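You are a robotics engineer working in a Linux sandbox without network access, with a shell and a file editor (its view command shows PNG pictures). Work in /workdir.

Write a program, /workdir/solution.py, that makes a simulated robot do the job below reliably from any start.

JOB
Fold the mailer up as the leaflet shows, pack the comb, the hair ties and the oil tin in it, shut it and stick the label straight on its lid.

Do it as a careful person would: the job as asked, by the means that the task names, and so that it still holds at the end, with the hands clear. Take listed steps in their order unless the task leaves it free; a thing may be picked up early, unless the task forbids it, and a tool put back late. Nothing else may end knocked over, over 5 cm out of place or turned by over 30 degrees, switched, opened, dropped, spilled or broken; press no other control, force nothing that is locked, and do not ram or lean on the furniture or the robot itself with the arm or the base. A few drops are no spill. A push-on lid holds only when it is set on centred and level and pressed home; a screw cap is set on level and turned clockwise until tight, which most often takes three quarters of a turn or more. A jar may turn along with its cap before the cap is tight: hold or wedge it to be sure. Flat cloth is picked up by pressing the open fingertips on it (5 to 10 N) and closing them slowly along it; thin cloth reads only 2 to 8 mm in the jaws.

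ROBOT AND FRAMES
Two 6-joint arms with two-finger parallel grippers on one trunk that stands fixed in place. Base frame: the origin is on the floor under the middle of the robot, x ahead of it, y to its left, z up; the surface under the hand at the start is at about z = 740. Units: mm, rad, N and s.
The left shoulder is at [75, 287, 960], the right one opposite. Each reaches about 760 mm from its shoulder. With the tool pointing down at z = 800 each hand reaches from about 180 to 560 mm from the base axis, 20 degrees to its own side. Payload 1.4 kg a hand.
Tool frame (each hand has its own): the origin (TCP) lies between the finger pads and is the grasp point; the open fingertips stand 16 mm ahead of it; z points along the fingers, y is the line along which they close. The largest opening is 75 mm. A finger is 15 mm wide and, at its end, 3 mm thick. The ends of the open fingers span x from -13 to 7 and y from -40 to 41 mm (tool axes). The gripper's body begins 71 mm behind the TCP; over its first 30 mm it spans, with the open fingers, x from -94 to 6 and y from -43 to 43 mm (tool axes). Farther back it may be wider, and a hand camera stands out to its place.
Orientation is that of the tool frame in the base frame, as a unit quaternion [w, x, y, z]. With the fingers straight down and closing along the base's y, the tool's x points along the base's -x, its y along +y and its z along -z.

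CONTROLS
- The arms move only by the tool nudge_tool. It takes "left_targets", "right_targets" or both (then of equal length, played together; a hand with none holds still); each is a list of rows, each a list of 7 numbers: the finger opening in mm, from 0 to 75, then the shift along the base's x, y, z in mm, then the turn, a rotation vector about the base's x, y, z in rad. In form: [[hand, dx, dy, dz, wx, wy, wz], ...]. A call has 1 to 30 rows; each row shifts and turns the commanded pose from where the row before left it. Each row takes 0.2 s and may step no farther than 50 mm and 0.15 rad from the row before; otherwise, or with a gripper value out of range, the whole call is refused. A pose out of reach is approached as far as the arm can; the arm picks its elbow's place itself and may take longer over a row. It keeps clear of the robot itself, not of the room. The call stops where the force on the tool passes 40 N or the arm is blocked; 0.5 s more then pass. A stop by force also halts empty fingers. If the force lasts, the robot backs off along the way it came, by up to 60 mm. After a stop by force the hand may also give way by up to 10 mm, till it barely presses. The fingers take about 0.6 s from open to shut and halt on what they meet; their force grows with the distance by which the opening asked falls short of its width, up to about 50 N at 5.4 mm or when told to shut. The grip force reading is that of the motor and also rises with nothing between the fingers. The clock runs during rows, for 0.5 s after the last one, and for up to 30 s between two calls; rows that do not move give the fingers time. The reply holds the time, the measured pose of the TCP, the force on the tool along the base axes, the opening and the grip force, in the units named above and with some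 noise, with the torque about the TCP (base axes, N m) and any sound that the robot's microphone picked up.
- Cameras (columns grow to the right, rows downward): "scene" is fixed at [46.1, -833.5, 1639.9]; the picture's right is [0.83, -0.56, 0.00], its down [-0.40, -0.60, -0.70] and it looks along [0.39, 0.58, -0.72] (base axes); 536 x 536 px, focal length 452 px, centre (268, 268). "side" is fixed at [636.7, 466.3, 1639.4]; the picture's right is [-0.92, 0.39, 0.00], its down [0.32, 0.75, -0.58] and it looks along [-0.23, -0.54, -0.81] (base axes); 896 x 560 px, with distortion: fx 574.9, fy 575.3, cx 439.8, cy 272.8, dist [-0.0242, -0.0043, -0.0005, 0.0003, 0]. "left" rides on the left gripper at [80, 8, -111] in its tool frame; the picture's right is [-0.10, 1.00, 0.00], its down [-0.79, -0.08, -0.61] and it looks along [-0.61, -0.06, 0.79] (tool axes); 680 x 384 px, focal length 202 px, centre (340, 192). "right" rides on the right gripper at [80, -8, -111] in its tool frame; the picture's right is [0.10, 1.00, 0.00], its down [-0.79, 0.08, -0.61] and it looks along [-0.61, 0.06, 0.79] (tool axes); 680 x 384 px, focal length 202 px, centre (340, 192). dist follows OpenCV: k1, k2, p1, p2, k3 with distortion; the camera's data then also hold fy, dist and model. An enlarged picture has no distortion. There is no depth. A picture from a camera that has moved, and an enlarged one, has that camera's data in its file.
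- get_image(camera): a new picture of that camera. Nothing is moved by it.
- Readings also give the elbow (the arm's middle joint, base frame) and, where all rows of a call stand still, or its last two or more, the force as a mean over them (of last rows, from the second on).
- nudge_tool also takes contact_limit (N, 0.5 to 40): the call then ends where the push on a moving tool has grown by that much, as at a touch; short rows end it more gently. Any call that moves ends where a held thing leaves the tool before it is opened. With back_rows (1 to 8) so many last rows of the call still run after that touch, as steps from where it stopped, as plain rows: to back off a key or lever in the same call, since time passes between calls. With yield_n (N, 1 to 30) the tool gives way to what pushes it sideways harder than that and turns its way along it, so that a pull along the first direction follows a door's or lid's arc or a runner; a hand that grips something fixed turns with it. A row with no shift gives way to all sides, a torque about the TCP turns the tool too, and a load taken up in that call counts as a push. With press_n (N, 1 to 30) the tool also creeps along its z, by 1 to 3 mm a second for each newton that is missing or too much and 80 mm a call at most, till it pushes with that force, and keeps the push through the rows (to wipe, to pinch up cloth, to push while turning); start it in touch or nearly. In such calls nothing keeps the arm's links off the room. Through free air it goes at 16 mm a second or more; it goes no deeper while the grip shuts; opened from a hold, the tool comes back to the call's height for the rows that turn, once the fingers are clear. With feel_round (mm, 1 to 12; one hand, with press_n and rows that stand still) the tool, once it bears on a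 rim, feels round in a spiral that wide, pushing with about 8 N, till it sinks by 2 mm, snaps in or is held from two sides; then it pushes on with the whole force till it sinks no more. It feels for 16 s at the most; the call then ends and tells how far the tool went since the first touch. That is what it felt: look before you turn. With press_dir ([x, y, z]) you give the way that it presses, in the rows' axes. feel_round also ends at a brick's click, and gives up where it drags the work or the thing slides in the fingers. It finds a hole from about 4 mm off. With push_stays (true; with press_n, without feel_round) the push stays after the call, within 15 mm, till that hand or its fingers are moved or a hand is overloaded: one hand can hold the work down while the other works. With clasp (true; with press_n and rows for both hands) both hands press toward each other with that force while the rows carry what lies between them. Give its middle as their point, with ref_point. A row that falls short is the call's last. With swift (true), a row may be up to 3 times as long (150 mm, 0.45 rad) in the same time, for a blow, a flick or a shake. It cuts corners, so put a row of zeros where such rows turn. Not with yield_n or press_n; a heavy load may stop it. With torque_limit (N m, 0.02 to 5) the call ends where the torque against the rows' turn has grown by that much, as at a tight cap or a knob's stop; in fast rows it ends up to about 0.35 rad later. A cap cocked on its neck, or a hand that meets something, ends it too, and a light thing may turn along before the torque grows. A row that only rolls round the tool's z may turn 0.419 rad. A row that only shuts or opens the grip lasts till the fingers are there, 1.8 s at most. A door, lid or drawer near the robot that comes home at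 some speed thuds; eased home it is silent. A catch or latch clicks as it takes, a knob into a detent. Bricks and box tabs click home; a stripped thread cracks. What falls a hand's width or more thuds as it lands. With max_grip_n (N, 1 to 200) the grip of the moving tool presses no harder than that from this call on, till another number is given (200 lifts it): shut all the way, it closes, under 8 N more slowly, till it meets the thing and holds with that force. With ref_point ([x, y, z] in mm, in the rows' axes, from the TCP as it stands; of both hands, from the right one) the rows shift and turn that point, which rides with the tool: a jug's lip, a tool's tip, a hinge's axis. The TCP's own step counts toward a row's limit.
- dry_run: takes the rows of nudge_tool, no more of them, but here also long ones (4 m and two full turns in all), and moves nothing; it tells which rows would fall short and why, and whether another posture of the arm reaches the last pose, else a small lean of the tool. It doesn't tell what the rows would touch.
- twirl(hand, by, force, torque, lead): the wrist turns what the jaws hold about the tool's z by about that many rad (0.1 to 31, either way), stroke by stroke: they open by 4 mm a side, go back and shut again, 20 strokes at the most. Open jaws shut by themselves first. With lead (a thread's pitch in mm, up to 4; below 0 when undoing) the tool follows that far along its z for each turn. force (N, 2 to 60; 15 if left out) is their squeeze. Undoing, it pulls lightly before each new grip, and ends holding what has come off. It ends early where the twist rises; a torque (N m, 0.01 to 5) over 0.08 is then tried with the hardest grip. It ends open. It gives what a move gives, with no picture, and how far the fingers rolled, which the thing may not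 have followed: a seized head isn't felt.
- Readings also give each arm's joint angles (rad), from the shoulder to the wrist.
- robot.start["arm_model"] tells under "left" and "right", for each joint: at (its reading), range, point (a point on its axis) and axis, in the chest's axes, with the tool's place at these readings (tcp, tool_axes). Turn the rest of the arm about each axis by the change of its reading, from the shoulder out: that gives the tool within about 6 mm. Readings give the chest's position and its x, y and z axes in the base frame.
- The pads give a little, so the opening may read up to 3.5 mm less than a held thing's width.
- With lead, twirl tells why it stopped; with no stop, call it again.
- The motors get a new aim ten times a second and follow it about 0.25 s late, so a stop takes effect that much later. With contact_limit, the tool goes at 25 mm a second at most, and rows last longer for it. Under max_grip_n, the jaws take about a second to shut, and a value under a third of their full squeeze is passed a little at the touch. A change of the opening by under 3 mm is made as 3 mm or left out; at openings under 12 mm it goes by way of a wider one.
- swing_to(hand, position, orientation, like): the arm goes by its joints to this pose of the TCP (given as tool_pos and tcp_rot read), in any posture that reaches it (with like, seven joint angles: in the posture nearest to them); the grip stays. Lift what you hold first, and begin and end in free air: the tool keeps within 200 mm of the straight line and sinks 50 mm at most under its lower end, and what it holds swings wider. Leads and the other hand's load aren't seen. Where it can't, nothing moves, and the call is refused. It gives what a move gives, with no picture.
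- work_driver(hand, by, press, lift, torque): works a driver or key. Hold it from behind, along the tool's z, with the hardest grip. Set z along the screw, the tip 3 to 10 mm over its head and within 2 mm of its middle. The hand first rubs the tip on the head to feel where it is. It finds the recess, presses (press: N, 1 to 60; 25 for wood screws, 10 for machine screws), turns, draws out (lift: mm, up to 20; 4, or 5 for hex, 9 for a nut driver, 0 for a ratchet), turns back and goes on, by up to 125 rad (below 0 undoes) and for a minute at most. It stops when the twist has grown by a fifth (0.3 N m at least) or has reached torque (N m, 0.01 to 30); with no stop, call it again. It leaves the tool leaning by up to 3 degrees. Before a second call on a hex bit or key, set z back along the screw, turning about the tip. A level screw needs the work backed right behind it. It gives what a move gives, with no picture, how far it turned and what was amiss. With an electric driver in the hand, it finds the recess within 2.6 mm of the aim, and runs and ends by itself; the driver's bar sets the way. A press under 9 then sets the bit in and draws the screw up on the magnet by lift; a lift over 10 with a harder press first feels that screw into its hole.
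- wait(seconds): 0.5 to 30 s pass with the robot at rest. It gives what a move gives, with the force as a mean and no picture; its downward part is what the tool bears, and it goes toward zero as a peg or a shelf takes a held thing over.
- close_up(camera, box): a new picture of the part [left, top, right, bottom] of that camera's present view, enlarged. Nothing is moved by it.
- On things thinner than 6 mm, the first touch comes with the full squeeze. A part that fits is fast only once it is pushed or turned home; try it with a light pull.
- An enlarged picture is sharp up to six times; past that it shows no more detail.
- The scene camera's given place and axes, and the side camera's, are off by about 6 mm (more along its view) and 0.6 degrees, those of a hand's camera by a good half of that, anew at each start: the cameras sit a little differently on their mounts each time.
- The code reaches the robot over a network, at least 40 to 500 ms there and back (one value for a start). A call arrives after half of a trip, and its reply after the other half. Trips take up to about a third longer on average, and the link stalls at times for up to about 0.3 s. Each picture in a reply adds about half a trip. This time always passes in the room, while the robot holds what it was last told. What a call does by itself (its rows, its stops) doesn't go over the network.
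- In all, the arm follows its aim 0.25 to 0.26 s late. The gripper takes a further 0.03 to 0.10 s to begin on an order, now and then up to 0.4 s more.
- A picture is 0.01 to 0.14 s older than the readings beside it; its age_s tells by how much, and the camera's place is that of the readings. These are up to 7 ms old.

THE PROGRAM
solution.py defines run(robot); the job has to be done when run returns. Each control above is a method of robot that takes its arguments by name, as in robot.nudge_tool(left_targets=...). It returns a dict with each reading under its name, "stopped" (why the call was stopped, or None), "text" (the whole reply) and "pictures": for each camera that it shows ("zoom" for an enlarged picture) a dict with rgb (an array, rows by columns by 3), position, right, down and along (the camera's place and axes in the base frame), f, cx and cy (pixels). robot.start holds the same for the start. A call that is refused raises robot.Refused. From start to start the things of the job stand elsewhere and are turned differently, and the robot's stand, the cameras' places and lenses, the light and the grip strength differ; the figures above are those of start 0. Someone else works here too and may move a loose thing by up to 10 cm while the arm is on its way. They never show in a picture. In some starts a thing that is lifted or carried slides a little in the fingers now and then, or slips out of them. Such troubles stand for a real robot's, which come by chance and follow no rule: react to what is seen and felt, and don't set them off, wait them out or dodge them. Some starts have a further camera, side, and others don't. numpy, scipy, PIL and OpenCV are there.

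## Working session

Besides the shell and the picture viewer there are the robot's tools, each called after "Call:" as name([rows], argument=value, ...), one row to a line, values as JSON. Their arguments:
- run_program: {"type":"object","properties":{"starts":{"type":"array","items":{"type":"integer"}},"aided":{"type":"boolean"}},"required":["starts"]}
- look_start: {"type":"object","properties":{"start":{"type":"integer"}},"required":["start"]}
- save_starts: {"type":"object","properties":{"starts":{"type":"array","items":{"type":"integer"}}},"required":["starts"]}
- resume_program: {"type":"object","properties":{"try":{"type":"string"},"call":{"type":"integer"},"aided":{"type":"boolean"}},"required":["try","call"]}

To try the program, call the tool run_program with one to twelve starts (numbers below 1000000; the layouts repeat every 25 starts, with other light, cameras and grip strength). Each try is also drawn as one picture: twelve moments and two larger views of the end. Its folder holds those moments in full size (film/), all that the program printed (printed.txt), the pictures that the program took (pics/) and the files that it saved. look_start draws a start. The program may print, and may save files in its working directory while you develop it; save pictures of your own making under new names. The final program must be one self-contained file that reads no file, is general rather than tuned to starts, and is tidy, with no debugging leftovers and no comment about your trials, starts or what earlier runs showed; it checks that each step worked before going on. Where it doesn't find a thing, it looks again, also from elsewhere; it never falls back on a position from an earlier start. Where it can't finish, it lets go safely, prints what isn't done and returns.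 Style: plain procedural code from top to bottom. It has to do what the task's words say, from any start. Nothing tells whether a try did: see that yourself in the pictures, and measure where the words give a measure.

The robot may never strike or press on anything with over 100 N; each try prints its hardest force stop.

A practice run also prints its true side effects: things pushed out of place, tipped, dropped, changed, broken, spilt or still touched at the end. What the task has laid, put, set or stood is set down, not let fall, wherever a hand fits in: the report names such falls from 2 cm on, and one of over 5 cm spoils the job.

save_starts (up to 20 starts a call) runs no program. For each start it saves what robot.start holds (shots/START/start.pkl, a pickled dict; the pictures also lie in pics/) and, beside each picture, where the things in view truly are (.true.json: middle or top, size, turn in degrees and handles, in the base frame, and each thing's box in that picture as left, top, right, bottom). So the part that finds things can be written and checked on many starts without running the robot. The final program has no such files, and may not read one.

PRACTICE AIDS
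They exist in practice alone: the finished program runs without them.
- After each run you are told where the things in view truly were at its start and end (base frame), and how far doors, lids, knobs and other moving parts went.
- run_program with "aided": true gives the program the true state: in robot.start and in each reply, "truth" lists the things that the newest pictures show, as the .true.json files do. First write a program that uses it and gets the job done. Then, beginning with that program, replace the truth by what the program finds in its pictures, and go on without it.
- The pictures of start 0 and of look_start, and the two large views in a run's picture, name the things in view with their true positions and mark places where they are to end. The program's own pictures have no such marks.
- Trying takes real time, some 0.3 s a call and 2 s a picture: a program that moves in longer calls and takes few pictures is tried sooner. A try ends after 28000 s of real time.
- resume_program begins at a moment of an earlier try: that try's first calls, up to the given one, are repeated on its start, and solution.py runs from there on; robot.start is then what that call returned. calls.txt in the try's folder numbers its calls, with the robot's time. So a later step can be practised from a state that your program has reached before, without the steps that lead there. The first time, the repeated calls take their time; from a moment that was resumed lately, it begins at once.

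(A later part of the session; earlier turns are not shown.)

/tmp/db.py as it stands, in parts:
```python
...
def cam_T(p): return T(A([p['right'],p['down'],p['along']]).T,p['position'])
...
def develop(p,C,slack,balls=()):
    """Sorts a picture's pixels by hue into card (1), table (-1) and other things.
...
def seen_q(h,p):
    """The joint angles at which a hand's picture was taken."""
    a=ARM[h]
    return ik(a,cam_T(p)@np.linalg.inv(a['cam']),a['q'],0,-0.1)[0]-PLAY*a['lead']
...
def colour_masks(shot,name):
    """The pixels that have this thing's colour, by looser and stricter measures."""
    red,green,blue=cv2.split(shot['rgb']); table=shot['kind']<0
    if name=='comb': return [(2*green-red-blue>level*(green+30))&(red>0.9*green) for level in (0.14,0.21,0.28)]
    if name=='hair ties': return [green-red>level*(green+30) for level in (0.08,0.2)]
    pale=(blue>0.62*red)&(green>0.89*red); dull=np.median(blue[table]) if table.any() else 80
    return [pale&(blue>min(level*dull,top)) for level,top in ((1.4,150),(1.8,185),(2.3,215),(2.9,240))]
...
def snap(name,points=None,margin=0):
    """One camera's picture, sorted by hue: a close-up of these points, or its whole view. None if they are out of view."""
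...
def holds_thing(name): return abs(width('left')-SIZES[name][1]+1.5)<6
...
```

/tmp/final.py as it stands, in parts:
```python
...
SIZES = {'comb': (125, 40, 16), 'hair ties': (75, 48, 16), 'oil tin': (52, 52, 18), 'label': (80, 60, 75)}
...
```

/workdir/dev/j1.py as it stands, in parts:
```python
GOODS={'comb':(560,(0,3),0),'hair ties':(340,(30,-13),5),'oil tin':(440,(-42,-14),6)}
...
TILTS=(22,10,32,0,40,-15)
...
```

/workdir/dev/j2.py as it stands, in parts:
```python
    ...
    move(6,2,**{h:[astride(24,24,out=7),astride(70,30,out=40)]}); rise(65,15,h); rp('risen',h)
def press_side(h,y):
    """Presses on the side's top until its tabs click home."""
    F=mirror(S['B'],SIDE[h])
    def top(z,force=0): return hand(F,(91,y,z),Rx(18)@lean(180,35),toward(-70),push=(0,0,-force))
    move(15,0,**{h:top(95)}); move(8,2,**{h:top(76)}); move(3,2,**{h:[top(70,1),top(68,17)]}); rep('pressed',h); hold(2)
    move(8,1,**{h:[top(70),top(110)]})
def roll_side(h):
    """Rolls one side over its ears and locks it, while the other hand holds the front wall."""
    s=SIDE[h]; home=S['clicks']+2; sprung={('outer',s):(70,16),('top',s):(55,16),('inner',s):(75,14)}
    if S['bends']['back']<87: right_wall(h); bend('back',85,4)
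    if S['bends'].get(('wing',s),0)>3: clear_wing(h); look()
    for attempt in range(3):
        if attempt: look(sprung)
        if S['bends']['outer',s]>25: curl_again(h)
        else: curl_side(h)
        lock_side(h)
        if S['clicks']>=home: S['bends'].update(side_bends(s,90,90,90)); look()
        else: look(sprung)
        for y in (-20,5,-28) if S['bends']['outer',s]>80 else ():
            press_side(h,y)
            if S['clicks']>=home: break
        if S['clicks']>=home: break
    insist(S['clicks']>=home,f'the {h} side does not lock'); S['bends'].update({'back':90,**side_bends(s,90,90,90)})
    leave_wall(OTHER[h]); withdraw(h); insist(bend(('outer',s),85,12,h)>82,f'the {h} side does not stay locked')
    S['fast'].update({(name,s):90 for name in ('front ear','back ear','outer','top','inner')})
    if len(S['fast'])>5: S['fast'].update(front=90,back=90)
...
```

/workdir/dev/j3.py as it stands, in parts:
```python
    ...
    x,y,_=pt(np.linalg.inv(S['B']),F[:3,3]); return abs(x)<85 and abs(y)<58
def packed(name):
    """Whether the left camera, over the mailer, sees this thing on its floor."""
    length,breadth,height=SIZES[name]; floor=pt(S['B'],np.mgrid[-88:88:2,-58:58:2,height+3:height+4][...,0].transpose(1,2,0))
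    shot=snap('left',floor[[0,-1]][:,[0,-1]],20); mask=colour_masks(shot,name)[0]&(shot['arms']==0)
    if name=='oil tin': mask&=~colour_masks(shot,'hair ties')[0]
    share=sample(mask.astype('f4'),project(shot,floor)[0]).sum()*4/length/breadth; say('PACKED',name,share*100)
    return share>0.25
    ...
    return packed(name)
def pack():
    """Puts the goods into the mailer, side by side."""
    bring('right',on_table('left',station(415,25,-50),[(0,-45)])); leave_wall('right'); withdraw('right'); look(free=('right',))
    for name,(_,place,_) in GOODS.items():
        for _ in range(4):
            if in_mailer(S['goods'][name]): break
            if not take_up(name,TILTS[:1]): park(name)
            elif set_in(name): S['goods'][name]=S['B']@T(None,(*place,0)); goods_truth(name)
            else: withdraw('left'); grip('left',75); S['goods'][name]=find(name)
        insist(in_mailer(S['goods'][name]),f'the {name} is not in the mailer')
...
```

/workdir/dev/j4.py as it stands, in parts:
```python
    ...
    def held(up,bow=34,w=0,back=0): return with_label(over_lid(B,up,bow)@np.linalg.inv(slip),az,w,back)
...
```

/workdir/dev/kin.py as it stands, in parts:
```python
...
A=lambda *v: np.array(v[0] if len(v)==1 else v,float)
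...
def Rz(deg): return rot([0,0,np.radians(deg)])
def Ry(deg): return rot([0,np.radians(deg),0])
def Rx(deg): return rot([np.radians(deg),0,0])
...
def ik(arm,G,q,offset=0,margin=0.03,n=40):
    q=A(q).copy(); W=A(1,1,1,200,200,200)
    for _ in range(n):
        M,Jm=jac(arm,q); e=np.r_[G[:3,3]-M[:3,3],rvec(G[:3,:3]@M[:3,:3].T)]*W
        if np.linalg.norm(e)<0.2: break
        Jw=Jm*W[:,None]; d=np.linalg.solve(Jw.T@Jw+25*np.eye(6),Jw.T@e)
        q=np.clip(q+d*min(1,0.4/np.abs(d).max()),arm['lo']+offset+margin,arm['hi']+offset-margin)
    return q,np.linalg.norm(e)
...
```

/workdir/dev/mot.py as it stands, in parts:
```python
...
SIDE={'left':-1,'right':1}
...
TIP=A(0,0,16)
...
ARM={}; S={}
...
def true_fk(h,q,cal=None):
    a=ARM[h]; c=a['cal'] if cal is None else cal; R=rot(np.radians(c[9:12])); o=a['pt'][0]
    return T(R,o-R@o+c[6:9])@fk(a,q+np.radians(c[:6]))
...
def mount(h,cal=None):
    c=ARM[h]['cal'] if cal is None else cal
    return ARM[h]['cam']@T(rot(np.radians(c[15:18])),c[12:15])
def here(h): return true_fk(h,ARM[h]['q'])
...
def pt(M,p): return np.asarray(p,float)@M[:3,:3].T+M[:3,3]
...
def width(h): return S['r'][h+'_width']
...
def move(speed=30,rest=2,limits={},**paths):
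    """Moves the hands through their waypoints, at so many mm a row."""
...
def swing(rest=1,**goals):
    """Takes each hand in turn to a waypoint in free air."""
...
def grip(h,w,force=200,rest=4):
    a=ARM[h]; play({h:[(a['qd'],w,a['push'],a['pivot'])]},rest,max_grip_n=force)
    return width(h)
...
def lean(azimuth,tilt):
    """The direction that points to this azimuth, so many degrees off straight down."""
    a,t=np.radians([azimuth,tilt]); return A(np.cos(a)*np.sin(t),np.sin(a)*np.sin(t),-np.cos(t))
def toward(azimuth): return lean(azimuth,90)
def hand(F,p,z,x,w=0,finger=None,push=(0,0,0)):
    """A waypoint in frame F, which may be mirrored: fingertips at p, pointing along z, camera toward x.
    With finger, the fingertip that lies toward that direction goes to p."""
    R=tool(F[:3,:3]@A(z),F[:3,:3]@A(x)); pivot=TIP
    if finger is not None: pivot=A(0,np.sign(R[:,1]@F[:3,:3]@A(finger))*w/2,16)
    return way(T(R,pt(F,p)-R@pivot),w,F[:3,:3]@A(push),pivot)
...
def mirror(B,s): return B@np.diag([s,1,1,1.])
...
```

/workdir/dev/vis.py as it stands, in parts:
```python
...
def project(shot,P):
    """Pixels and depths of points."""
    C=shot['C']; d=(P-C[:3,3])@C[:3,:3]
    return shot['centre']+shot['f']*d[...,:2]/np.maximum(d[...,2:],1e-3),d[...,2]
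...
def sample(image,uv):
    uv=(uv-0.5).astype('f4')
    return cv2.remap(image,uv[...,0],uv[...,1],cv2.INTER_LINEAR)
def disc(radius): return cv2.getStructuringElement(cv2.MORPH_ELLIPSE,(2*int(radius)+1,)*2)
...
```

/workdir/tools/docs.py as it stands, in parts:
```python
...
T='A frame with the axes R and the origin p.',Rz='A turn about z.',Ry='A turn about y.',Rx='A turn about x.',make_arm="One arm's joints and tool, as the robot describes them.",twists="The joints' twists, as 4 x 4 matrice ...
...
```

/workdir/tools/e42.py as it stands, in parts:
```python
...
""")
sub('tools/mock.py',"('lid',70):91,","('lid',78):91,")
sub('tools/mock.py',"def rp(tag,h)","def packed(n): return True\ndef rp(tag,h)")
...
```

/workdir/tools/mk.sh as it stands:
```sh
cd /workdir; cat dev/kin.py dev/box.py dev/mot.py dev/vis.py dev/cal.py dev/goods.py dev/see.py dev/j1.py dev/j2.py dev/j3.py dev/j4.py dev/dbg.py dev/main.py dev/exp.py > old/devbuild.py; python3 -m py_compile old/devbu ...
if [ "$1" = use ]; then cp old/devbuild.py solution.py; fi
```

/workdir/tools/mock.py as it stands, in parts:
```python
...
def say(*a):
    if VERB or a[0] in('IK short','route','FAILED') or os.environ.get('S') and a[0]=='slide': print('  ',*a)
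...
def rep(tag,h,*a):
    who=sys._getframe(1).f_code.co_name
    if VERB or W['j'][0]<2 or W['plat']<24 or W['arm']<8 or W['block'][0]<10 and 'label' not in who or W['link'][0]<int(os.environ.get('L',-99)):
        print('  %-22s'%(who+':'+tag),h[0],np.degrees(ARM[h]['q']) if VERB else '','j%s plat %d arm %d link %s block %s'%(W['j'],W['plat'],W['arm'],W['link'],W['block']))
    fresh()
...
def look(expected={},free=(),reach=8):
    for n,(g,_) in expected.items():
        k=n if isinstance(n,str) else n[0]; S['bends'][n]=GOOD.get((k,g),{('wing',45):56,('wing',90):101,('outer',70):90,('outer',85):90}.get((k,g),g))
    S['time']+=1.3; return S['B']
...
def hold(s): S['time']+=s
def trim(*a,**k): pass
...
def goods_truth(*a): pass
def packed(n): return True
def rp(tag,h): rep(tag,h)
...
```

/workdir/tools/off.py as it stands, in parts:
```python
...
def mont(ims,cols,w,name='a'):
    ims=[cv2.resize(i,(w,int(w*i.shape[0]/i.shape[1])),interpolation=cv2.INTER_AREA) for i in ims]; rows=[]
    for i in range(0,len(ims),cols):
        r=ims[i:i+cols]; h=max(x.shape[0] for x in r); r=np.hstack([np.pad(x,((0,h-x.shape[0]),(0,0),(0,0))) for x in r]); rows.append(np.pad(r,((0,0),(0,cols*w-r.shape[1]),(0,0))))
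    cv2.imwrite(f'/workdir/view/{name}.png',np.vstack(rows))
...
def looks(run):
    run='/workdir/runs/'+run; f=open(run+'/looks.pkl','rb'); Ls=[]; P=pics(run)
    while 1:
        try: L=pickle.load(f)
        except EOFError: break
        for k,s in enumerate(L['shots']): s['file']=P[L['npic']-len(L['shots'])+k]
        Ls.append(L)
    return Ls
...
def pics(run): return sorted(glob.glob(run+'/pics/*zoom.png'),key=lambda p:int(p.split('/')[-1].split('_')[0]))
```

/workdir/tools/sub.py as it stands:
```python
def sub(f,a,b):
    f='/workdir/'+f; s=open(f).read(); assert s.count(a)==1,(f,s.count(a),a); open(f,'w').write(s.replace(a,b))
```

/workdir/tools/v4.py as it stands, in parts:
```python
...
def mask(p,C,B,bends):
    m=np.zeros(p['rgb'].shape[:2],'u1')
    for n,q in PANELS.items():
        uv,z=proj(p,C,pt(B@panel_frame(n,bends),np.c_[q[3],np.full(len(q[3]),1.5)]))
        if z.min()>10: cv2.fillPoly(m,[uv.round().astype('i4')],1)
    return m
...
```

```bash
cd /workdir && grep -H " anchor r " runs/09[1-3]*/out.txt | sed 's/.*start//; s/out.txt:[0-9/]*//; s/ o \[[^]]*\]//' | grep "w 0.0" | awk '$0 ~ /\[ *(8|9)[0-9] /' | cut -c1-150 | tail -32; sed -n 1,40p dev/box.py | cut -c1-240
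```

```text
501/ anchor r [ 93 -15  63] e [ 2 -1 -5] F [ 0  0 24] w 0.0 B [0 0 0] bw=89 fw=89 rlw=95
503/ anchor r [ 93 -17  62] e [ 2 -3 -6] F [ 1 -1 26] w 0.0 B [1 0 1] bw=89 fw=89 rlw=92
504/ anchor r [ 93 -17  63] e [ 2 -3 -5] F [ 0 -1 26] w 0.0 B [0 0 0] bw=89 fw=89 rlw=95
505/ anchor r [ 91 -17  64] e [ 0 -3 -4] F [ 1 -3 25] w 0.0 B [1 0 0] bw=89 fw=89 rlw=95
506/ anchor r [ 92 -18  65] e [ 1 -4 -3] F [ 0 -2 27] w 0.0 B [0 0 0] bw=89 fw=89 rlw=93
516/ anchor r [ 88 -21  61] e [-3 -7 -7] F [ 1  1 24] w 0.0 B [-1  1  0] bw=89 fw=89 rlw=93
500/ anchor r [ 92 -19  63] e [ 1 -5 -5] F [ 2 -1 25] w 0.0 B [ 1  0 -1] bw=89 fw=89 rlw=94
507/ anchor r [ 90 -19  61] e [-1 -5 -7] F [ 0  1 22] w 0.0 B [-1  0  0] bw=89 fw=89 rlw=95
508/ anchor r [ 89 -20  62] e [-2 -6 -6] F [ 0  0 25] w 0.0 B [-1  1  0] bw=89 fw=89 rlw=96
509/ anchor r [ 91 -17  63] e [ 0 -3 -5] F [ 0 -1 26] w 0.0 B [1 1 0] bw=89 fw=89 rlw=94
510/ anchor r [ 91 -18  63] e [ 0 -4 -5] F [ 2 -1 25] w 0.0 B [1 1 0] bw=89 fw=89 rlw=94
511/ anchor r [ 88 -19  61] e [-3 -5 -7] F [ 1  0 25] w 0.0 B [0 0 0] bw=89 fw=89 rlw=95
512/ anchor r [ 93 -20  64] e [ 2 -6 -4] F [ 2 -1 25] w 0.0 B [0 2 1] bw=89 fw=89 rlw=94
513/ anchor r [ 91 -18  65] e [ 0 -4 -3] F [ 0 -2 27] w 0.0 B [0 0 0] bw=89 fw=89 rlw=95
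521/ anchor r [ 91 -19  60] e [ 0 -5 -8] F [ 2  1 21] w 0.0 B [0 0 0] bw=90 fw=90 rlw=77
523/ anchor r [ 90 -19  61] e [-1 -5 -7] F [ 0  1 24] w 0.0 B [0 1 0] bw=89 fw=89 rlw=94
536/ anchor r [ 90 -20  60] e [-1 -6 -8] F [ 2  0 26] w 0.0 B [ 0  0 -1] bw=89 fw=89 rlw=94
586/ anchor r [ 89 -18  60] e [-2 -4 -8] F [ 1 -2 24] w 0.0 B [0 0 0] bw=89 fw=89 rlw=94
514/ anchor r [ 91 -18  64] e [ 0 -4 -4] F [ 1 -2 25] w 0.0 B [0 0 0] bw=90 fw=89 rlw=96
515/ anchor r [ 89 -20  63] e [-2 -6 -5] F [ 1 -2 25] w 0.0 B [0 1 0] bw=89 fw=89 rlw=94
517/ anchor r [ 90 -17  61] e [-1 -3 -7] F [ 0  0 23] w 0.0 B [0 0 0] bw=89 fw=89 rlw=93
518/ anchor r [ 93 -17  61] e [ 2 -3 -7] F [ 1  0 24] w 0.0 B [0 0 0] bw=89 fw=89 rlw=95
519/ anchor r [ 92 -19  62] e [ 1 -5 -6] F [ 1  0 24] w 0.0 B [1 0 1] bw=89 fw=89 lid=-3 rlw=95
520/ anchor r [ 90 -20  62] e [-1 -6 -6] F [ 1 -1 23] w 0.0 B [-2  0  0] bw=89 fw=89 rlw=95
522/ anchor r [ 91 -16  64] e [ 0 -2 -4] F [ 0 -3 25] w 0.0 B [-1  0 -1] bw=89 fw=89 rlw=94
524/ anchor r [ 92 -19  61] e [ 1 -5 -7] F [ 0  0 24] w 0.0 B [ 2 -1  1] bw=89 fw=89 rlw=94
527/ anchor r [ 90 -18  63] e [-1 -4 -5] F [ 0 -2 25] w 0.0 B [0 0 0] bw=89 fw=89 rlw=94
534/ anchor r [ 90 -17  63] e [-1 -3 -5] F [-1 -1 25] w 0.0 B [-1  1 -1] bw=89 fw=89 rlw=95
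538/ anchor r [ 91 -16  65] e [ 0 -2 -3] F [ 3 -2 27] w 0.0 B [-1 -1 -1] bw=89 fw=89 rlw=96
546/ anchor r [ 90 -21  60] e [-1 -7 -8] F [ 1  2 21] w 0.0 B [1 0 0] bw=89 fw=89 rlw=96
def quad(x0,x1,y0,y1): return A([(x0,y0),(x1,y0),(x1,y1),(x0,y1)])
def symmetric(half): return A(half+[(-x,y) for x,y in half[::-1]])
def net():
    """The blank's panels: the parent, a point on the crease, the way out from it, and the outline."""
    panels={'base':(None,(0,0),(1,0),quad(-98.3,98.3,-59,59)),
     'front':('base',(0,-59),(0,-1),symmetric([(95,-59),(95,-124),(11,-124),(7,-116.5),(2,-114)])),
     'back':('base',(0,59),(0,1),quad(-95,95,59,124)),
     'lid':('back',(0,124),(0,1),quad(-87.2,87.2,124,238.6)),
     'flap':('lid',(0,238.6),(0,1),symmetric([(83.2,238.6),(83.2,275),(81.5,284),(76,292),(63,297)]))}
    ear=A([(95,62),(146,62),(150.5,67),(150.5,106),(126.5,119.2),(95,122)])
    for s in (1,-1):
        panels['front ear',s]=('front',(95*s,0),(s,0),ear*(s,-1))
        panels['back ear',s]=('back',(95*s,0),(s,0),ear*(s,1))
        panels['outer',s]=('base',(98.3*s,0),(s,0),quad(98.3*s,163.3*s,-60.5,60.5))
        panels['top',s]=(('outer',s),(163.3*s,0),(s,0),quad(163.3*s,170.2*s,-58,58))
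        panels['inner',s]=(('top',s),(170.2*s,0),(s,0),A([(170.2,-56.7),(233.3,-53.6),(233.3,-42),(235.4,-41),(235.4,-21),(233.3,-20),(233.3,20),(235.4,21),(235.4,41),(233.3,42),(233.3,53.6),(170.2,56.7)])*(s,1))
        panels['wing',s]=('lid',(87.2*s,0),(s,0),A([(87.2,125.5),(105,130),(118.3,139.7),(133.2,157.6),(143.6,174),(144,212),(87.2,232)])*(s,1))
    return panels
PANELS=net()
NAMES=list(PANELS)
def fold(name,angle):
    """A panel's frame in its parent's, at this bend."""
    _,at,out,_=PANELS[name]; R=rot(A(out[1],-out[0],0)*np.radians(angle)); o=A(*at,1.5)
    return T(R,o-R@o)
def panel_frame(name,bends):
    parent=PANELS[name][0]
    return np.eye(4) if parent is None else panel_frame(parent,bends)@fold(name,bends.get(name,0))
def panel_frames(B,bends):
    frames={}
    for name,panel in PANELS.items(): frames[name]=frames[panel[0]]@fold(name,bends.get(name,0)) if panel[0] else B
    return A(list(frames.values()))
def hangs_on(name,other): return name is not None and (name==other or hangs_on(PANELS[name][0],other))
def chart():
    """The panel's number at each half millimetre of the flat blank."""
    ids=np.full((1200,1200),-1,'i2')
    for k,(_,_,_,outline) in enumerate(PANELS.values()):
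        cv2.fillPoly(ids,[np.round((outline+(300,200))*32).astype('i4')],k,shift=4)
    return ids
CHART=chart()
def panel_at(xy):
```

```bash
cd /workdir && cat dev/goods.py && ls runs/093_start524/pics | sed -n 1,4p && grep -n "def find\|def spot\|def blobs" dev/*.py; grep -n "PACKED\|FOUND" runs/093_start524/out.txt | tail -9; cat tools/off.py | cut -c1-220; cat tools/common.py | cut -c1-200
```

```text
SIZES={'comb':(125,40,16),'hair ties':(75,48,16),'oil tin':(52,52,18),'label':(80,60,75)}
def colour_masks(shot,name):
    """The pixels that have this thing's colour, by looser and stricter measures."""
    red,green,blue=cv2.split(shot['rgb']); table=shot['kind']<0
    if name=='comb': return [(2*green-red-blue>level*(green+30))&(red>0.9*green) for level in (0.14,0.21,0.28)]
    if name=='hair ties': return [green-red>level*(green+30) for level in (0.08,0.2)]
    pale=(blue>0.62*red)&(green>0.89*red); dull=np.median(blue[table]) if table.any() else 80
    return [pale&(blue>min(level*dull,top)) for level,top in ((1.4,150),(1.8,185),(2.3,215),(2.9,240))]
def blobs(shot,name):
    """Patches of this thing's colour: how badly each fits its size, and its frame on the table."""
    length,breadth,height=SIZES[name]; boxy=name in ('comb','hair ties'); z=TABLE+(height/2 if boxy else height); found=[]
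    outlines=[]
    for mask in colour_masks(shot,name):
        mask=cv2.morphologyEx(mask.astype('u1'),cv2.MORPH_CLOSE,disc(1))
        cv2.fillPoly(mask,cv2.findContours(mask,cv2.RETR_EXTERNAL,cv2.CHAIN_APPROX_SIMPLE)[0],1)
        mask=cv2.morphologyEx(mask,cv2.MORPH_OPEN,disc(0 if boxy else 1+2.5*shot['f']/max(shot['C'][2,3]-z,100)))
        outlines+=cv2.findContours(mask,cv2.RETR_EXTERNAL,cv2.CHAIN_APPROX_NONE)[0]
    for outline in outlines:
        if len(outline)<25: continue
        uv=cv2.convexHull(outline)[:,0]+0.5; hull=on_level(shot,uv,z)[:,:2].astype('f4')
        (x,y),(a,b),yaw=cv2.minAreaRect(hull); F=station(x,y,yaw if a>b else yaw+90); eye=pt(np.linalg.inv(F),shot['C'][:3,3])
        if not (150<x<950 and abs(y)<750) or (uv<2).any() or (uv>shot['size']-2).any(): continue
        sides=np.abs(eye[:2])/eye[2]*height*boxy; area=(length*breadth+length*sides[1]+breadth*sides[0])*(np.pi/4 if name=='oil tin' else 1)
        misfit=abs(max(a,b)-length-sides[0])+abs(min(a,b)-breadth-sides[1])+25*abs(cv2.contourArea(hull)/area-1)
        found.append((misfit+0.7*np.linalg.norm(eye)/shot['f'],F))
    return found
def spot(shots,name,near=None):
    """The frame of one of the goods or of the label, or None. The label's y points into the feeder."""
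    best=14,None
    for shot in shots:
        for misfit,F in blobs(shot,name):
            if name=='label':
                F=F@T(Rz(-90 if F[0,0]>0 else 90)); patches=[[(x,y*s,75) for x in (-20,0,20) for y in (55,70,85)] for s in (0.2,1)]
                label,feeder=np.median(sample(shot['rgb'],project(shot,pt(F,patches))[0])[...,0],1); misfit+=99*(feeder>0.6*label)
            elif name=='oil tin':
                ring=pt(F,[toward(a)*45+(0,0,9) for a in range(0,360,20)]); misfit+=10*(sample(shot['kind'],project(shot,ring)[0][None])==0).mean()
            if misfit<best[0] and (near is None or offset(near,F)[0]<140): best=misfit,F
    S['misfit']=best[0] #dbg
    return best[1]
000_left.json
000_left.png
000_right.json
000_right.png
dev/goods.py:9:def blobs(shot,name):
dev/goods.py:27:def spot(shots,name,near=None):
dev/see.py:53:def find(name,near=None,free=('left',)):
dev/see.py:66:def find_blank():
dev/see.py:114:def find_feeder(near=None):
dev/vis.py:66:def find_edges(shot,uv,normal,reach):
24:124/160 FOUND comb [577.6 450.7] 10 mis 0.5 err [ -2   3 179] pic 72
172:575/886 FOUND comb [577.6 450.8] 10 mis 0.9 err [ -2   3 179] pic 295
177:595/926 PACKED comb 76.63773
179:601/935 FOUND hair ties [346.3 419.7] 172 mis 1.1 err [-2  0 -1] pic 304
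183:615/963 PACKED hair ties 89.71343
186:623/974 FOUND oil tin [457.9 448.6] 95 mis 0.6 err [  6  -3 145] pic 313
190:640/1006 PACKED oil tin 74.93254
243:787/1289 FOUND label [ 547.3 -288.8] -90 mis 1.6 err [-3 -3 -1] pic 378
263:867/1376 FOUND label [390.8 -35. ] -60 mis 3.6 err [-17   4  -4] pic 420
import sys; sys.path.insert(0,'/workdir/tools')
from common import *
exec(open('/workdir/old/devbuild.py').read())
np.set_printoptions(suppress=True,linewidth=200,precision=1)
class R_: start=start(22)
setup(R_)
def say(*a): print(*a)
def draw(shot,B,bends,k=1):
    im=cv2.resize(shot['rgb'][...,::-1].astype('u1'),None,fx=k,fy=k,interpolation=cv2.INTER_CUBIC); im[cv2.resize(shot['clear'],None,fx=k,fy=k)<.5]//=2
    P,panel,uv,n=contour(shot,panel_frames(B,bends))
    if len(P):
        off,ok=find_edges(shot,uv,n,3)
        for u,o,f in zip(uv,off,ok): cv2.circle(im,tuple(((u*k-.5)*16).astype(int)),20,(0,0,255) if not f else (0,255,0) if abs(o)<1.3 else (255,100,0),-1,cv2.LINE_AA,4)
    return im
def mont(ims,cols,w,name='a'):
    ims=[cv2.resize(i,(w,int(w*i.shape[0]/i.shape[1])),interpolation=cv2.INTER_AREA) for i in ims]; rows=[]
    for i in range(0,len(ims),cols):
        r=ims[i:i+cols]; h=max(x.shape[0] for x in r); r=np.hstack([np.pad(x,((0,h-x.shape[0]),(0,0),(0,0))) for x in r]); rows.append(np.pad(r,((0,0),(0,cols*w-r.shape[1]),(0,0))))
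    cv2.imwrite(f'/workdir/view/{name}.png',np.vstack(rows))
import glob
def looks(run):
    run='/workdir/runs/'+run; f=open(run+'/looks.pkl','rb'); Ls=[]; P=pics(run)
    while 1:
        try: L=pickle.load(f)
        except EOFError: break
        for k,s in enumerate(L['shots']): s['file']=P[L['npic']-len(L['shots'])+k]
        Ls.append(L)
    return Ls
def reshoot(L):
    return [dict(develop(dict(rgb=cv2.imread(s['file'])[...,::-1],f=s['f'],cx=s['centre'][0],cy=s['centre'][1]),C,s['slack'],L['balls']),name=s['name']) for s in L['shots'] for C in [T(s['C'][:3,:3],s['C'][:3,3])]]
def pics(run): return sorted(glob.glob(run+'/pics/*zoom.png'),key=lambda p:int(p.split('/')[-1].split('_')[0]))
import json,pickle,glob,numpy as np,cv2
def truth(s):
    T={}
    for f in glob.glob(f'/workdir/shots/{s}/pics/*.true.json'):
        for t in json.load(open(f))['things']: T[t['name']]=t
    return T
def start(s): return pickle.load(open(f'/workdir/shots/{s}/start.pkl','rb'))
```

```bash
cd /workdir && cat > tools/t41.py <<'E'
import sys; sys.path.insert(0,'/workdir/tools')
from off import *
ims=[]
for run in ('093_start524','093_start519','093_start534','093_start514'):
    P=pics('/workdir/runs/'+run); lines=open('/workdir/runs/%s/out.txt'%run).read().split('\n')
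    calls=[l.split() for l in open('/workdir/runs/%s/calls.txt'%run)]
    zoom=[int(c[0]) for c in calls if c[-1]=='close_up']
    for l in lines:
        if 'PACKED' in l:
            n=int(l.split('/')[0]); k=min(range(len(zoom)),key=lambda i:abs(zoom[i]-n)); ims.append(cv2.imread(P[k])); print(run,l,P[k].split('/')[-1])
mont(ims,3,420)
E
python3 tools/t41.py
```

```text
093_start524 595/926 PACKED comb 76.63773 648_zoom.png
093_start524 615/963 PACKED hair ties 89.71343 668_zoom.png
093_start524 640/1006 PACKED oil tin 74.93254 694_zoom.png
093_start519 618/1008 PACKED comb 57.65586 671_zoom.png
093_start519 640/1049 PACKED hair ties 89.33507 694_zoom.png
093_start519 748/1199 PACKED oil tin 79.75641 805_zoom.png
093_start534 746/1104 PACKED comb 58.00328 801_zoom.png
093_start534 766/1141 PACKED hair ties 87.98752 822_zoom.png
093_start534 787/1180 PACKED oil tin 75.15833 844_zoom.png
093_start514 566/1069 PACKED comb 67.625084 621_zoom.png
093_start514 588/1114 PACKED hair ties 90.13238 644_zoom.png
093_start514 616/1164 PACKED oil tin 76.57276 673_zoom.png
```

View /workdir/view/a.png

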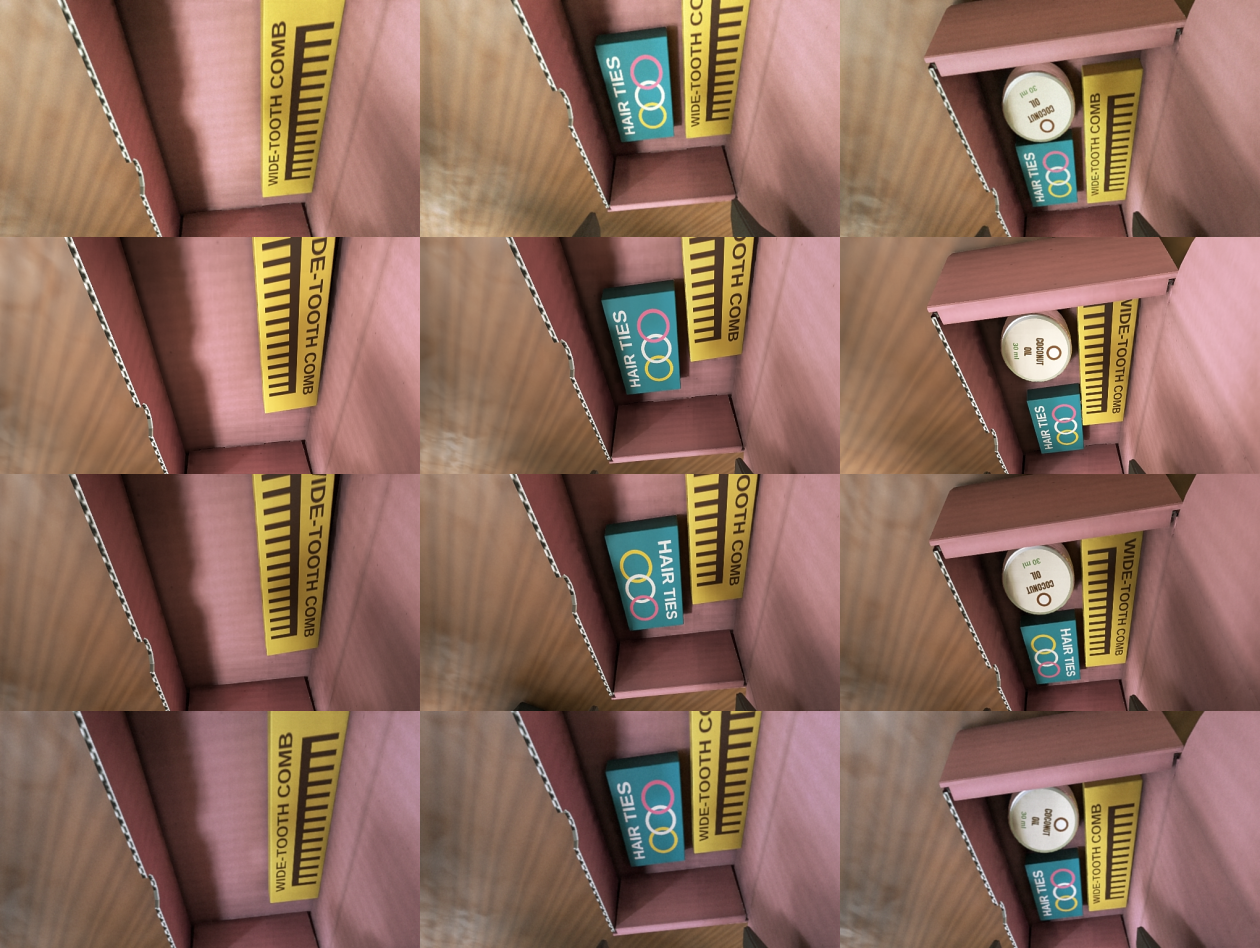

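```bash
cd /workdir && cp -r dev old/dev_094 && python3 - <<'E'
import sys,re; sys.path.insert(0,'tools')
from sub import sub
s=open('dev/j2.py').read(); a=s.index('def press_side'); b=s.index('def roll_side')
s=s[:a]+'''def press_side(h,y):
    """Presses the side's top home; once more, farther in, if the fingertip has slid out toward its edge."""
    F=mirror(S['B'],SIDE[h])
    def top(z,force=0,x=91): return hand(F,(x,y,z),Rx(18)@lean(180,35),toward(-70),push=(-0.15*force,0,-force))
    move(15,0,**{h:top(95)})
    for x in (91,88):
        move(8,2,**{h:top(76,0,x)}); move(3,2,**{h:[top(70,1,x),top(68,18,x)]}); rep('pressed',h); hold(2)
        slid=pt(np.linalg.inv(F)@here(h),TIP)[0]>93; move(8,0,**{h:top(70,0,x)})
        if not slid: break
    move(8,1,**{h:top(110)})
'''+s[b:]; open('dev/j2.py','w').write(s)
s=open('dev/j3.py').read(); a=s.index('def packed'); b=s.index('def pack()')
s=s[:a]+'''def over_floor(x,y,z,roll=0,w=None,push=0,yaw=0):
    """The left hand's waypoint over a point of the mailer's floor, with its fingers closing across the mailer."""
    return dict(hand(S['B']@T(Rz(yaw),(x,y,0)),(2,0,z),Rx(-roll)@lean(0,TILTS[0]),toward(180),push=(0,0,-push)),w=w)
def packed(name,x):
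    """Takes the left hand up out of the mailer and looks in. Gives this thing's x, y and yaw on the floor, or None if it is not there."""
    move(15,2,left=[over_floor(x,-5,80),over_floor(-45,-5,130,w=75)])
    length,breadth,height=SIZES[name]; grid=np.mgrid[-88:88:2,-58:58:2,height+3:height+4][...,0].T; floor=pt(S['B'],grid)
    shot=snap('left',floor[[0,-1]][:,[0,-1]],20); mask=colour_masks(shot,name)[0]&(shot['arms']==0)
    if name=='oil tin': mask&=~colour_masks(shot,'hair ties')[0]
    seen=(sample(mask.astype('f4'),project(shot,floor)[0])>0.5).astype('u1'); say('PACKED',name,seen.sum()*400/length/breadth)
    if seen.sum()*4<0.25*length*breadth: return None
    outlines=cv2.findContours(cv2.morphologyEx(seen,cv2.MORPH_CLOSE,disc(1)),cv2.RETR_EXTERNAL,cv2.CHAIN_APPROX_NONE)[0]
    middle,_,yaw=cv2.minAreaRect(max(outlines,key=cv2.contourArea))
    say('FLOOR',grid[0,0,:2]+2*A(middle),(yaw+45)%90-45,2*A(_)); goods_truth(name) #dbg
    return *(grid[0,0,:2]+2*A(middle)),0 if name=='oil tin' else (yaw+45)%90-45
def take_again(name):
    """Takes hold again of a thing that has slipped from the fingers into the mailer, and lifts it a little. Tells whether it is held."""
    x,w=GOODS[name][1][0],SIZES[name][1]+10
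    for _ in range(3):
        place=packed(name,x)
        if place is None: return False
        x,y,yaw=np.clip(place,(-52,w/2-54,-20),(52,22,20)); roll=np.interp(y,(-15,3,20),(6,0,-10))
        move(12,2,left=[over_floor(x,-5,85,w=w),over_floor(x,y,40,roll,yaw=yaw)]); trim('left',tries=2)
        move(5,2,left=over_floor(x,y,10,roll,yaw=yaw)); rep('round','left'); grip('left',0,15,6); rep('again','left')
        if not holds_thing(name): grip('left',w,200,2)
        move(8,1,left=over_floor(x,y,36,roll,yaw=yaw))
        if ARM['left']['w']==0 and holds_thing(name): return True
    return False
def set_in(name):
    """Carries the thing in the left hand to the mailer, lifts it over the side and sets it down. Tells whether it is seen to lie there."""
    h='left'; _,(x,y),roll=GOODS[name]; length,breadth,_=SIZES[name]; beside=-128-length/2
    ARM[h]['load']=[(*(TIP+Ry(TILTS[0])@A(k*(length-breadth)/2,0,0)),breadth/2) for k in (-1,1)]
    swing(2,left=over_floor(beside,-15,60)); ARM[h]['load']=[]; look()
    if width(h)<8: return False
    if OPT.get('drop') and not S.get('dropped'+name): S['dropped'+name]=1; xd=x-np.random.default_rng(S['calls']).random()*(x+75-length/3); say('DROP at',xd); move(18,0,left=[over_floor(beside,-15,95),over_floor(xd,-7,92)]); grip(h,75,200,1); grip(h,0,200,2); beside=xd #dbg
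    move(18,1,left=[over_floor(beside,-15,95),over_floor(x,-5,92),over_floor(x,-5,75),over_floor(x,y,40,roll)])
    if width(h)>8 or take_again(name):
        move(8,0,left=over_floor(x,y,40,roll)); move(5,2,left=[over_floor(x,y,12,roll),over_floor(x,y,10,roll,push=2)]); rep('set',h)
        grip(h,breadth+7,200,2); move(6,1,left=over_floor(x,y,32,roll))
    if name=='comb':
        move(8,3,left=over_floor(x,-26,32,8,0)); move(6,1,left=over_floor(x,-26,11,8))
        move(5,2,left=[over_floor(x,-16,11,4),over_floor(x,20,11,-10)]); rep('pushed',h); move(8,0,left=over_floor(x,5,25,-5))
    return packed(name,x) is not None
'''+s[b:]; open('dev/j3.py','w').write(s)
sub('tools/mock.py',"def packed(n): return True","def packed(n,x): move(15,2,left=[over_floor(x,-5,80),over_floor(-45,-5,130,w=75)]); return -20,-8,10")
E
sed -n 1,40p dev/vis.py | grep -n -A3 "def sample\|def disc\|def project" | cut -c1-220
sh tools/mk.sh; echo '{"halt":0,"drop":1,"stop":"the wings"}' > opt.json; L=8 timeout 500 python3 tools/mock.py 'clear_table,raise_front,raise_back,fold_sides,pack' 0 11 2>&1 | cut -c1-200 | tail -30
```

```text
2:def project(shot,P):
3-    """Pixels and depths of points."""
4-    C=shot['C']; d=(P-C[:3,3])@C[:3,:3]
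5-    return shot['centre']+shot['f']*d[...,:2]/np.maximum(d[...,2:],1e-3),d[...,2]
--
13:def sample(image,uv):
14-    uv=(uv-0.5).astype('f4')
15-    return cv2.remap(image,uv[...,0],uv[...,1],cv2.INTER_LINEAR)
16:def disc(radius): return cv2.getStructuringElement(cv2.MORPH_ELLIPSE,(2*int(radius)+1,)*2)
17-def develop(p,C,slack,balls=()):
18-    """Sorts a picture's pixels by hue into card (1), table (-1) and other things.
19-    Slack is how far the camera may be off, and the balls stand for the arms."""
layout 0
  overbend_back:under    l  j(13, 'l', 5) plat 46 arm 203 link (-4, 'l', 'body', 'lid') block (348, 'l', 'tip', 'leaflet')
  overbend_back:slid     l  j(24, 'l', 5) plat 174 arm 132 link (-26, 'l', 'body', 'lid') block (271, 'l', 'tip', 'leaflet')
  overbend_back:pushed   l  j(26, 'l', 5) plat 136 arm 79 link (-34, 'l', 'motor', 'flap') block (242, 'l', 'tip', 'leaflet')
  overbend_back:done     l  j(17, 'r', 4) plat 87 arm 77 link (-32, 'l', 'body', 'lid') block (75, 'r', 'motor', 'leaflet')
  drag:dragged           l  j(24, 'l', 6) plat 30 arm 239 link (-17, 'l', 'body', 'wing-') block (350, 'l', 'tip', 'leaflet')
  drag:dragged           r  j(18, 'r', 6) plat 121 arm 286 link (-33, 'r', 'motor', 'flap') block (94, 'r', 'cam', 'label')
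Traceback (most recent call last):
  File "/workdir/tools/mock.py", line 66, in <module>
    for n in names: eval(n if '(' in n else n+'()')
                    ~~~~^^^^^^^^^^^^^^^^^^^^^^^^^^^
  File "<string>", line 1, in <module>
  File "<string>", line 1106, in pack
  File "<string>", line 1090, in set_in
KeyError: 'calls'
```

```bash
cd /workdir && sed -i "s/default_rng(S\['calls'\])/default_rng(S.get('calls',0))/" dev/j3.py && sh tools/mk.sh; V=1 timeout 500 python3 tools/mock.py 'clear_table,raise_front,raise_back,fold_sides,pack' 0 2>&1 | cut -c1-200 | grep -i "press_side\|take_again\|set_in\|FAILED\|DROP\|IK\|Error\|cpu" | head -30
cat > tools/t42.py <<'E'
import sys; sys.path.insert(0,'/workdir/tools')
from off import *
import json
def move(*a,**k): pass
def goods_truth(*a): pass
def say(*a): print('  ',*a)
for run in ('093_start524','093_start519'):
    P=pics('/workdir/runs/'+run); lines=open('/workdir/runs/%s/out.txt'%run).read().split('\n')
    zoom=[int(l.split()[0]) for l in open('/workdir/runs/%s/calls.txt'%run) if l.split()[-1]=='close_up']
    arm,st,tr=pickle.load(open('/workdir/runs/%s/mark_packing.pkl'%run,'rb')); ARM.update(arm); S.update(st); Ls=looks(run)
    for j,l in enumerate(lines):
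        if 'PACKED' in l:
            n=int(l.split('/')[0]); k=min(range(len(zoom)),key=lambda i:abs(zoom[i]-n)); name=l.split('PACKED ')[1].rsplit(' ',1)[0]
            d=json.load(open(P[k].replace('.png','.json'))); d['rgb']=cv2.imread(P[k])[...,::-1]
            S['B']=[L for L in Ls if L['npic']<=k][-1]['B']
            q=seen_q('left',d) if 0 else ik(ARM['left'],cam_T(d)@np.linalg.inv(ARM['left']['cam']),A(.3,.7,1.3,.8,1.57,.7))[0]
            def snap(*a): return develop(d,true_fk('left',q)@mount('left'),(1.5,.35))
            print(lines[j+1],packed(name,0))
E
python3 tools/t42.py 2>&1 | cut -c1-200
```

```text
  press_side:pressed     r [ 39.  28. 117.  -1.  73.  32.] j(55, 'r', 4) plat 77 arm 66 link (52, 'r', 'body', 'wing+') block (229, 'r', 'tip', 'leaflet')
  press_side:pressed     l [ 31.  22. 126.  -2.  70.  26.] j(49, 'l', 3) plat 78 arm 66 link (37, 'l', 'body', 'wing-') block (263, 'l', 'tip', 'leaflet')
   DROP at -21.23205624404848
  take_again:round       l [ 36.  38. 106.  14.  85.  -2.] j(25, 'l', 4) plat 46 arm 214 link (8, 'l', 'motor', 'flap') block (203, 'l', 'motor', 'leaflet')
  take_again:again       l [ 36.  38. 106.  14.  85.  -2.] j(69, 'l', 3) plat 131 arm 244 link (11, 'l', 'motor', 'flap') block (225, 'l', 'motor', 'leaflet')
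  take_again:round       l [ 36.  38. 106.  14.  85.  -2.] j(52, 'l', 4) plat 131 arm 226 link (11, 'l', 'motor', 'flap') block (224, 'l', 'motor', 'leaflet')
  take_again:again       l [ 36.  38. 106.  14.  85.  -2.] j(69, 'l', 3) plat 131 arm 244 link (11, 'l', 'motor', 'flap') block (225, 'l', 'motor', 'leaflet')
  take_again:round       l [ 36.  38. 106.  14.  85.  -2.] j(52, 'l', 4) plat 131 arm 226 link (11, 'l', 'motor', 'flap') block (224, 'l', 'motor', 'leaflet')
  take_again:again       l [ 36.  38. 106.  14.  85.  -2.] j(69, 'l', 3) plat 131 arm 244 link (11, 'l', 'motor', 'flap') block (225, 'l', 'motor', 'leaflet')
  set_in:pushed          l [ 39.  41. 101.  14.  95. -14.] j(65, 'l', 4) plat 131 arm 222 link (11, 'l', 'motor', 'flap') block (203, 'l', 'motor', 'leaflet')
   DROP at -20.956934985716344
  take_again:round       l [ 36.  38. 106.  14.  85.  -2.] j(35, 'l', 3) plat 42 arm 200 link (8, 'l', 'motor', 'flap') block (173, 'l', 'motor', 'leaflet')
  take_again:again       l [ 36.  38. 106.  14.  85.  -2.] j(69, 'l', 3) plat 131 arm 244 link (11, 'l', 'motor', 'flap') block (225, 'l', 'motor', 'leaflet')
  take_again:round       l [ 36.  38. 106.  14.  85.  -2.] j(52, 'l', 4) plat 131 arm 226 link (11, 'l', 'motor', 'flap') block (224, 'l', 'motor', 'leaflet')
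  take_again:again       l [ 36.  38. 106.  14.  85.  -2.] j(69, 'l', 3) plat 131 arm 244 link (11, 'l', 'motor', 'flap') block (225, 'l', 'motor', 'leaflet')
  take_again:round       l [ 36.  38. 106.  14.  85.  -2.] j(52, 'l', 4) plat 131 arm 226 link (11, 'l', 'motor', 'flap') block (224, 'l', 'motor', 'leaflet')
  take_again:again       l [ 36.  38. 106.  14.  85.  -2.] j(69, 'l', 3) plat 131 arm 244 link (11, 'l', 'motor', 'flap') block (225, 'l', 'motor', 'leaflet')
   DROP at -51.97906643470279
  take_again:round       l [ 36.  38. 106.  14.  85.  -2.] j(36, 'l', 3) plat 65 arm 226 link (3, 'l', 'motor', 'flap') block (224, 'l', 'motor', 'leaflet')
  take_again:again       l [ 36.  38. 106.  14.  85.  -2.] j(69, 'l', 3) plat 131 arm 244 link (11, 'l', 'motor', 'flap') block (225, 'l', 'motor', 'leaflet')
  take_again:round       l [ 36.  38. 106.  14.  85.  -2.] j(52, 'l', 4) plat 131 arm 226 link (11, 'l', 'motor', 'flap') block (224, 'l', 'motor', 'leaflet')
  take_again:again       l [ 36.  38. 106.  14.  85.  -2.] j(69, 'l', 3) plat 131 arm 244 link (11, 'l', 'motor', 'flap') block (225, 'l', 'motor', 'leaflet')
  take_again:round       l [ 36.  38. 106.  14.  85.  -2.] j(52, 'l', 4) plat 131 arm 226 link (11, 'l', 'motor', 'flap') block (224, 'l', 'motor', 'leaflet')
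  take_again:again       l [ 36.  38. 106.  14.  85.  -2.] j(69, 'l', 3) plat 131 arm 244 link (11, 'l', 'motor', 'flap') block (225, 'l', 'motor', 'leaflet')
  cpu 16 time 960 [array([417.,  27., -50.]), array([424.,  -6., -50.]), array([377.,  48., -50.])]
Traceback (most recent call last):
  File "<string>", line 182, in play
AttributeError: type object 'R_' has no attribute 'nudge_tool'

During handling of the above exception, another exception occurred:

Traceback (most recent call last):
  File "/workdir/tools/t42.py", line 18, in <module>
    print(lines[j+1],packed(name,0))
                     ~~~~~~^^^^^^^^
  File "<string>", line 1061, in packed
  File "<string>", line 227, in move
  File "<string>", line 184, in play
  File "<string>", line 171, in regain
  File "<string>", line 151, in hold
AttributeError: type object 'R_' has no attribute 'wait'
```

```bash
cd /workdir && sed -i 's/^for run in/import off; off.move=move; off.goods_truth=goods_truth; off.say=say\nfor run in/; s/            print(lines\[j+1\]/            off.snap=snap; print(lines[j+1]/' tools/t42.py && python3 tools/t42.py 2>&1 | cut -c1-200
```

```text
   PACKED comb 77.2
   FLOOR [ 7. 38.] 0.0 [ 36. 122.]
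595/926 IN comb [  5  37 180] 751.0 0 (np.float64(7.0), np.float64(38.0), 0.0)
   PACKED hair ties 93.1111111111111
   FLOOR [ 27. -18.] 0.0 [48. 78.]
615/963 IN hair ties [ 25 -18 180] 751.0 0 (np.float64(27.0), np.float64(-18.0), 0.0)
   PACKED oil tin 75.59171597633136
   FLOOR [-40. -17.] 0.0 [48. 46.]
640/1006 IN oil tin [-41 -17 -71] 752.0 0 (np.float64(-40.0), np.float64(-17.0), 0)
   PACKED comb 56.56
   FLOOR [-10.  36.] 0.0 [ 40. 104.]
618/1008 IN comb [-21  34   4] 751.0 0 (np.float64(-10.0), np.float64(36.0), 0.0)
   PACKED hair ties 88.55555555555556
   FLOOR [ 29. -14.] 0.0 [48. 78.]
640/1049 IN hair ties [  29  -15 -180] 751.0 0 (np.float64(29.0), np.float64(-14.0), 0.0)
   PACKED oil tin 80.32544378698225
   FLOOR [-41. -15.] 0.0 [46. 50.]
748/1199 IN oil tin [-43 -16 -10] 752.0 0 (np.float64(-41.0), np.float64(-15.0), 0)
```

```bash
cd /workdir && sh tools/mk.sh use && cat opt.json
```

```text
{"halt":0,"drop":1,"stop":"the wings"}
```

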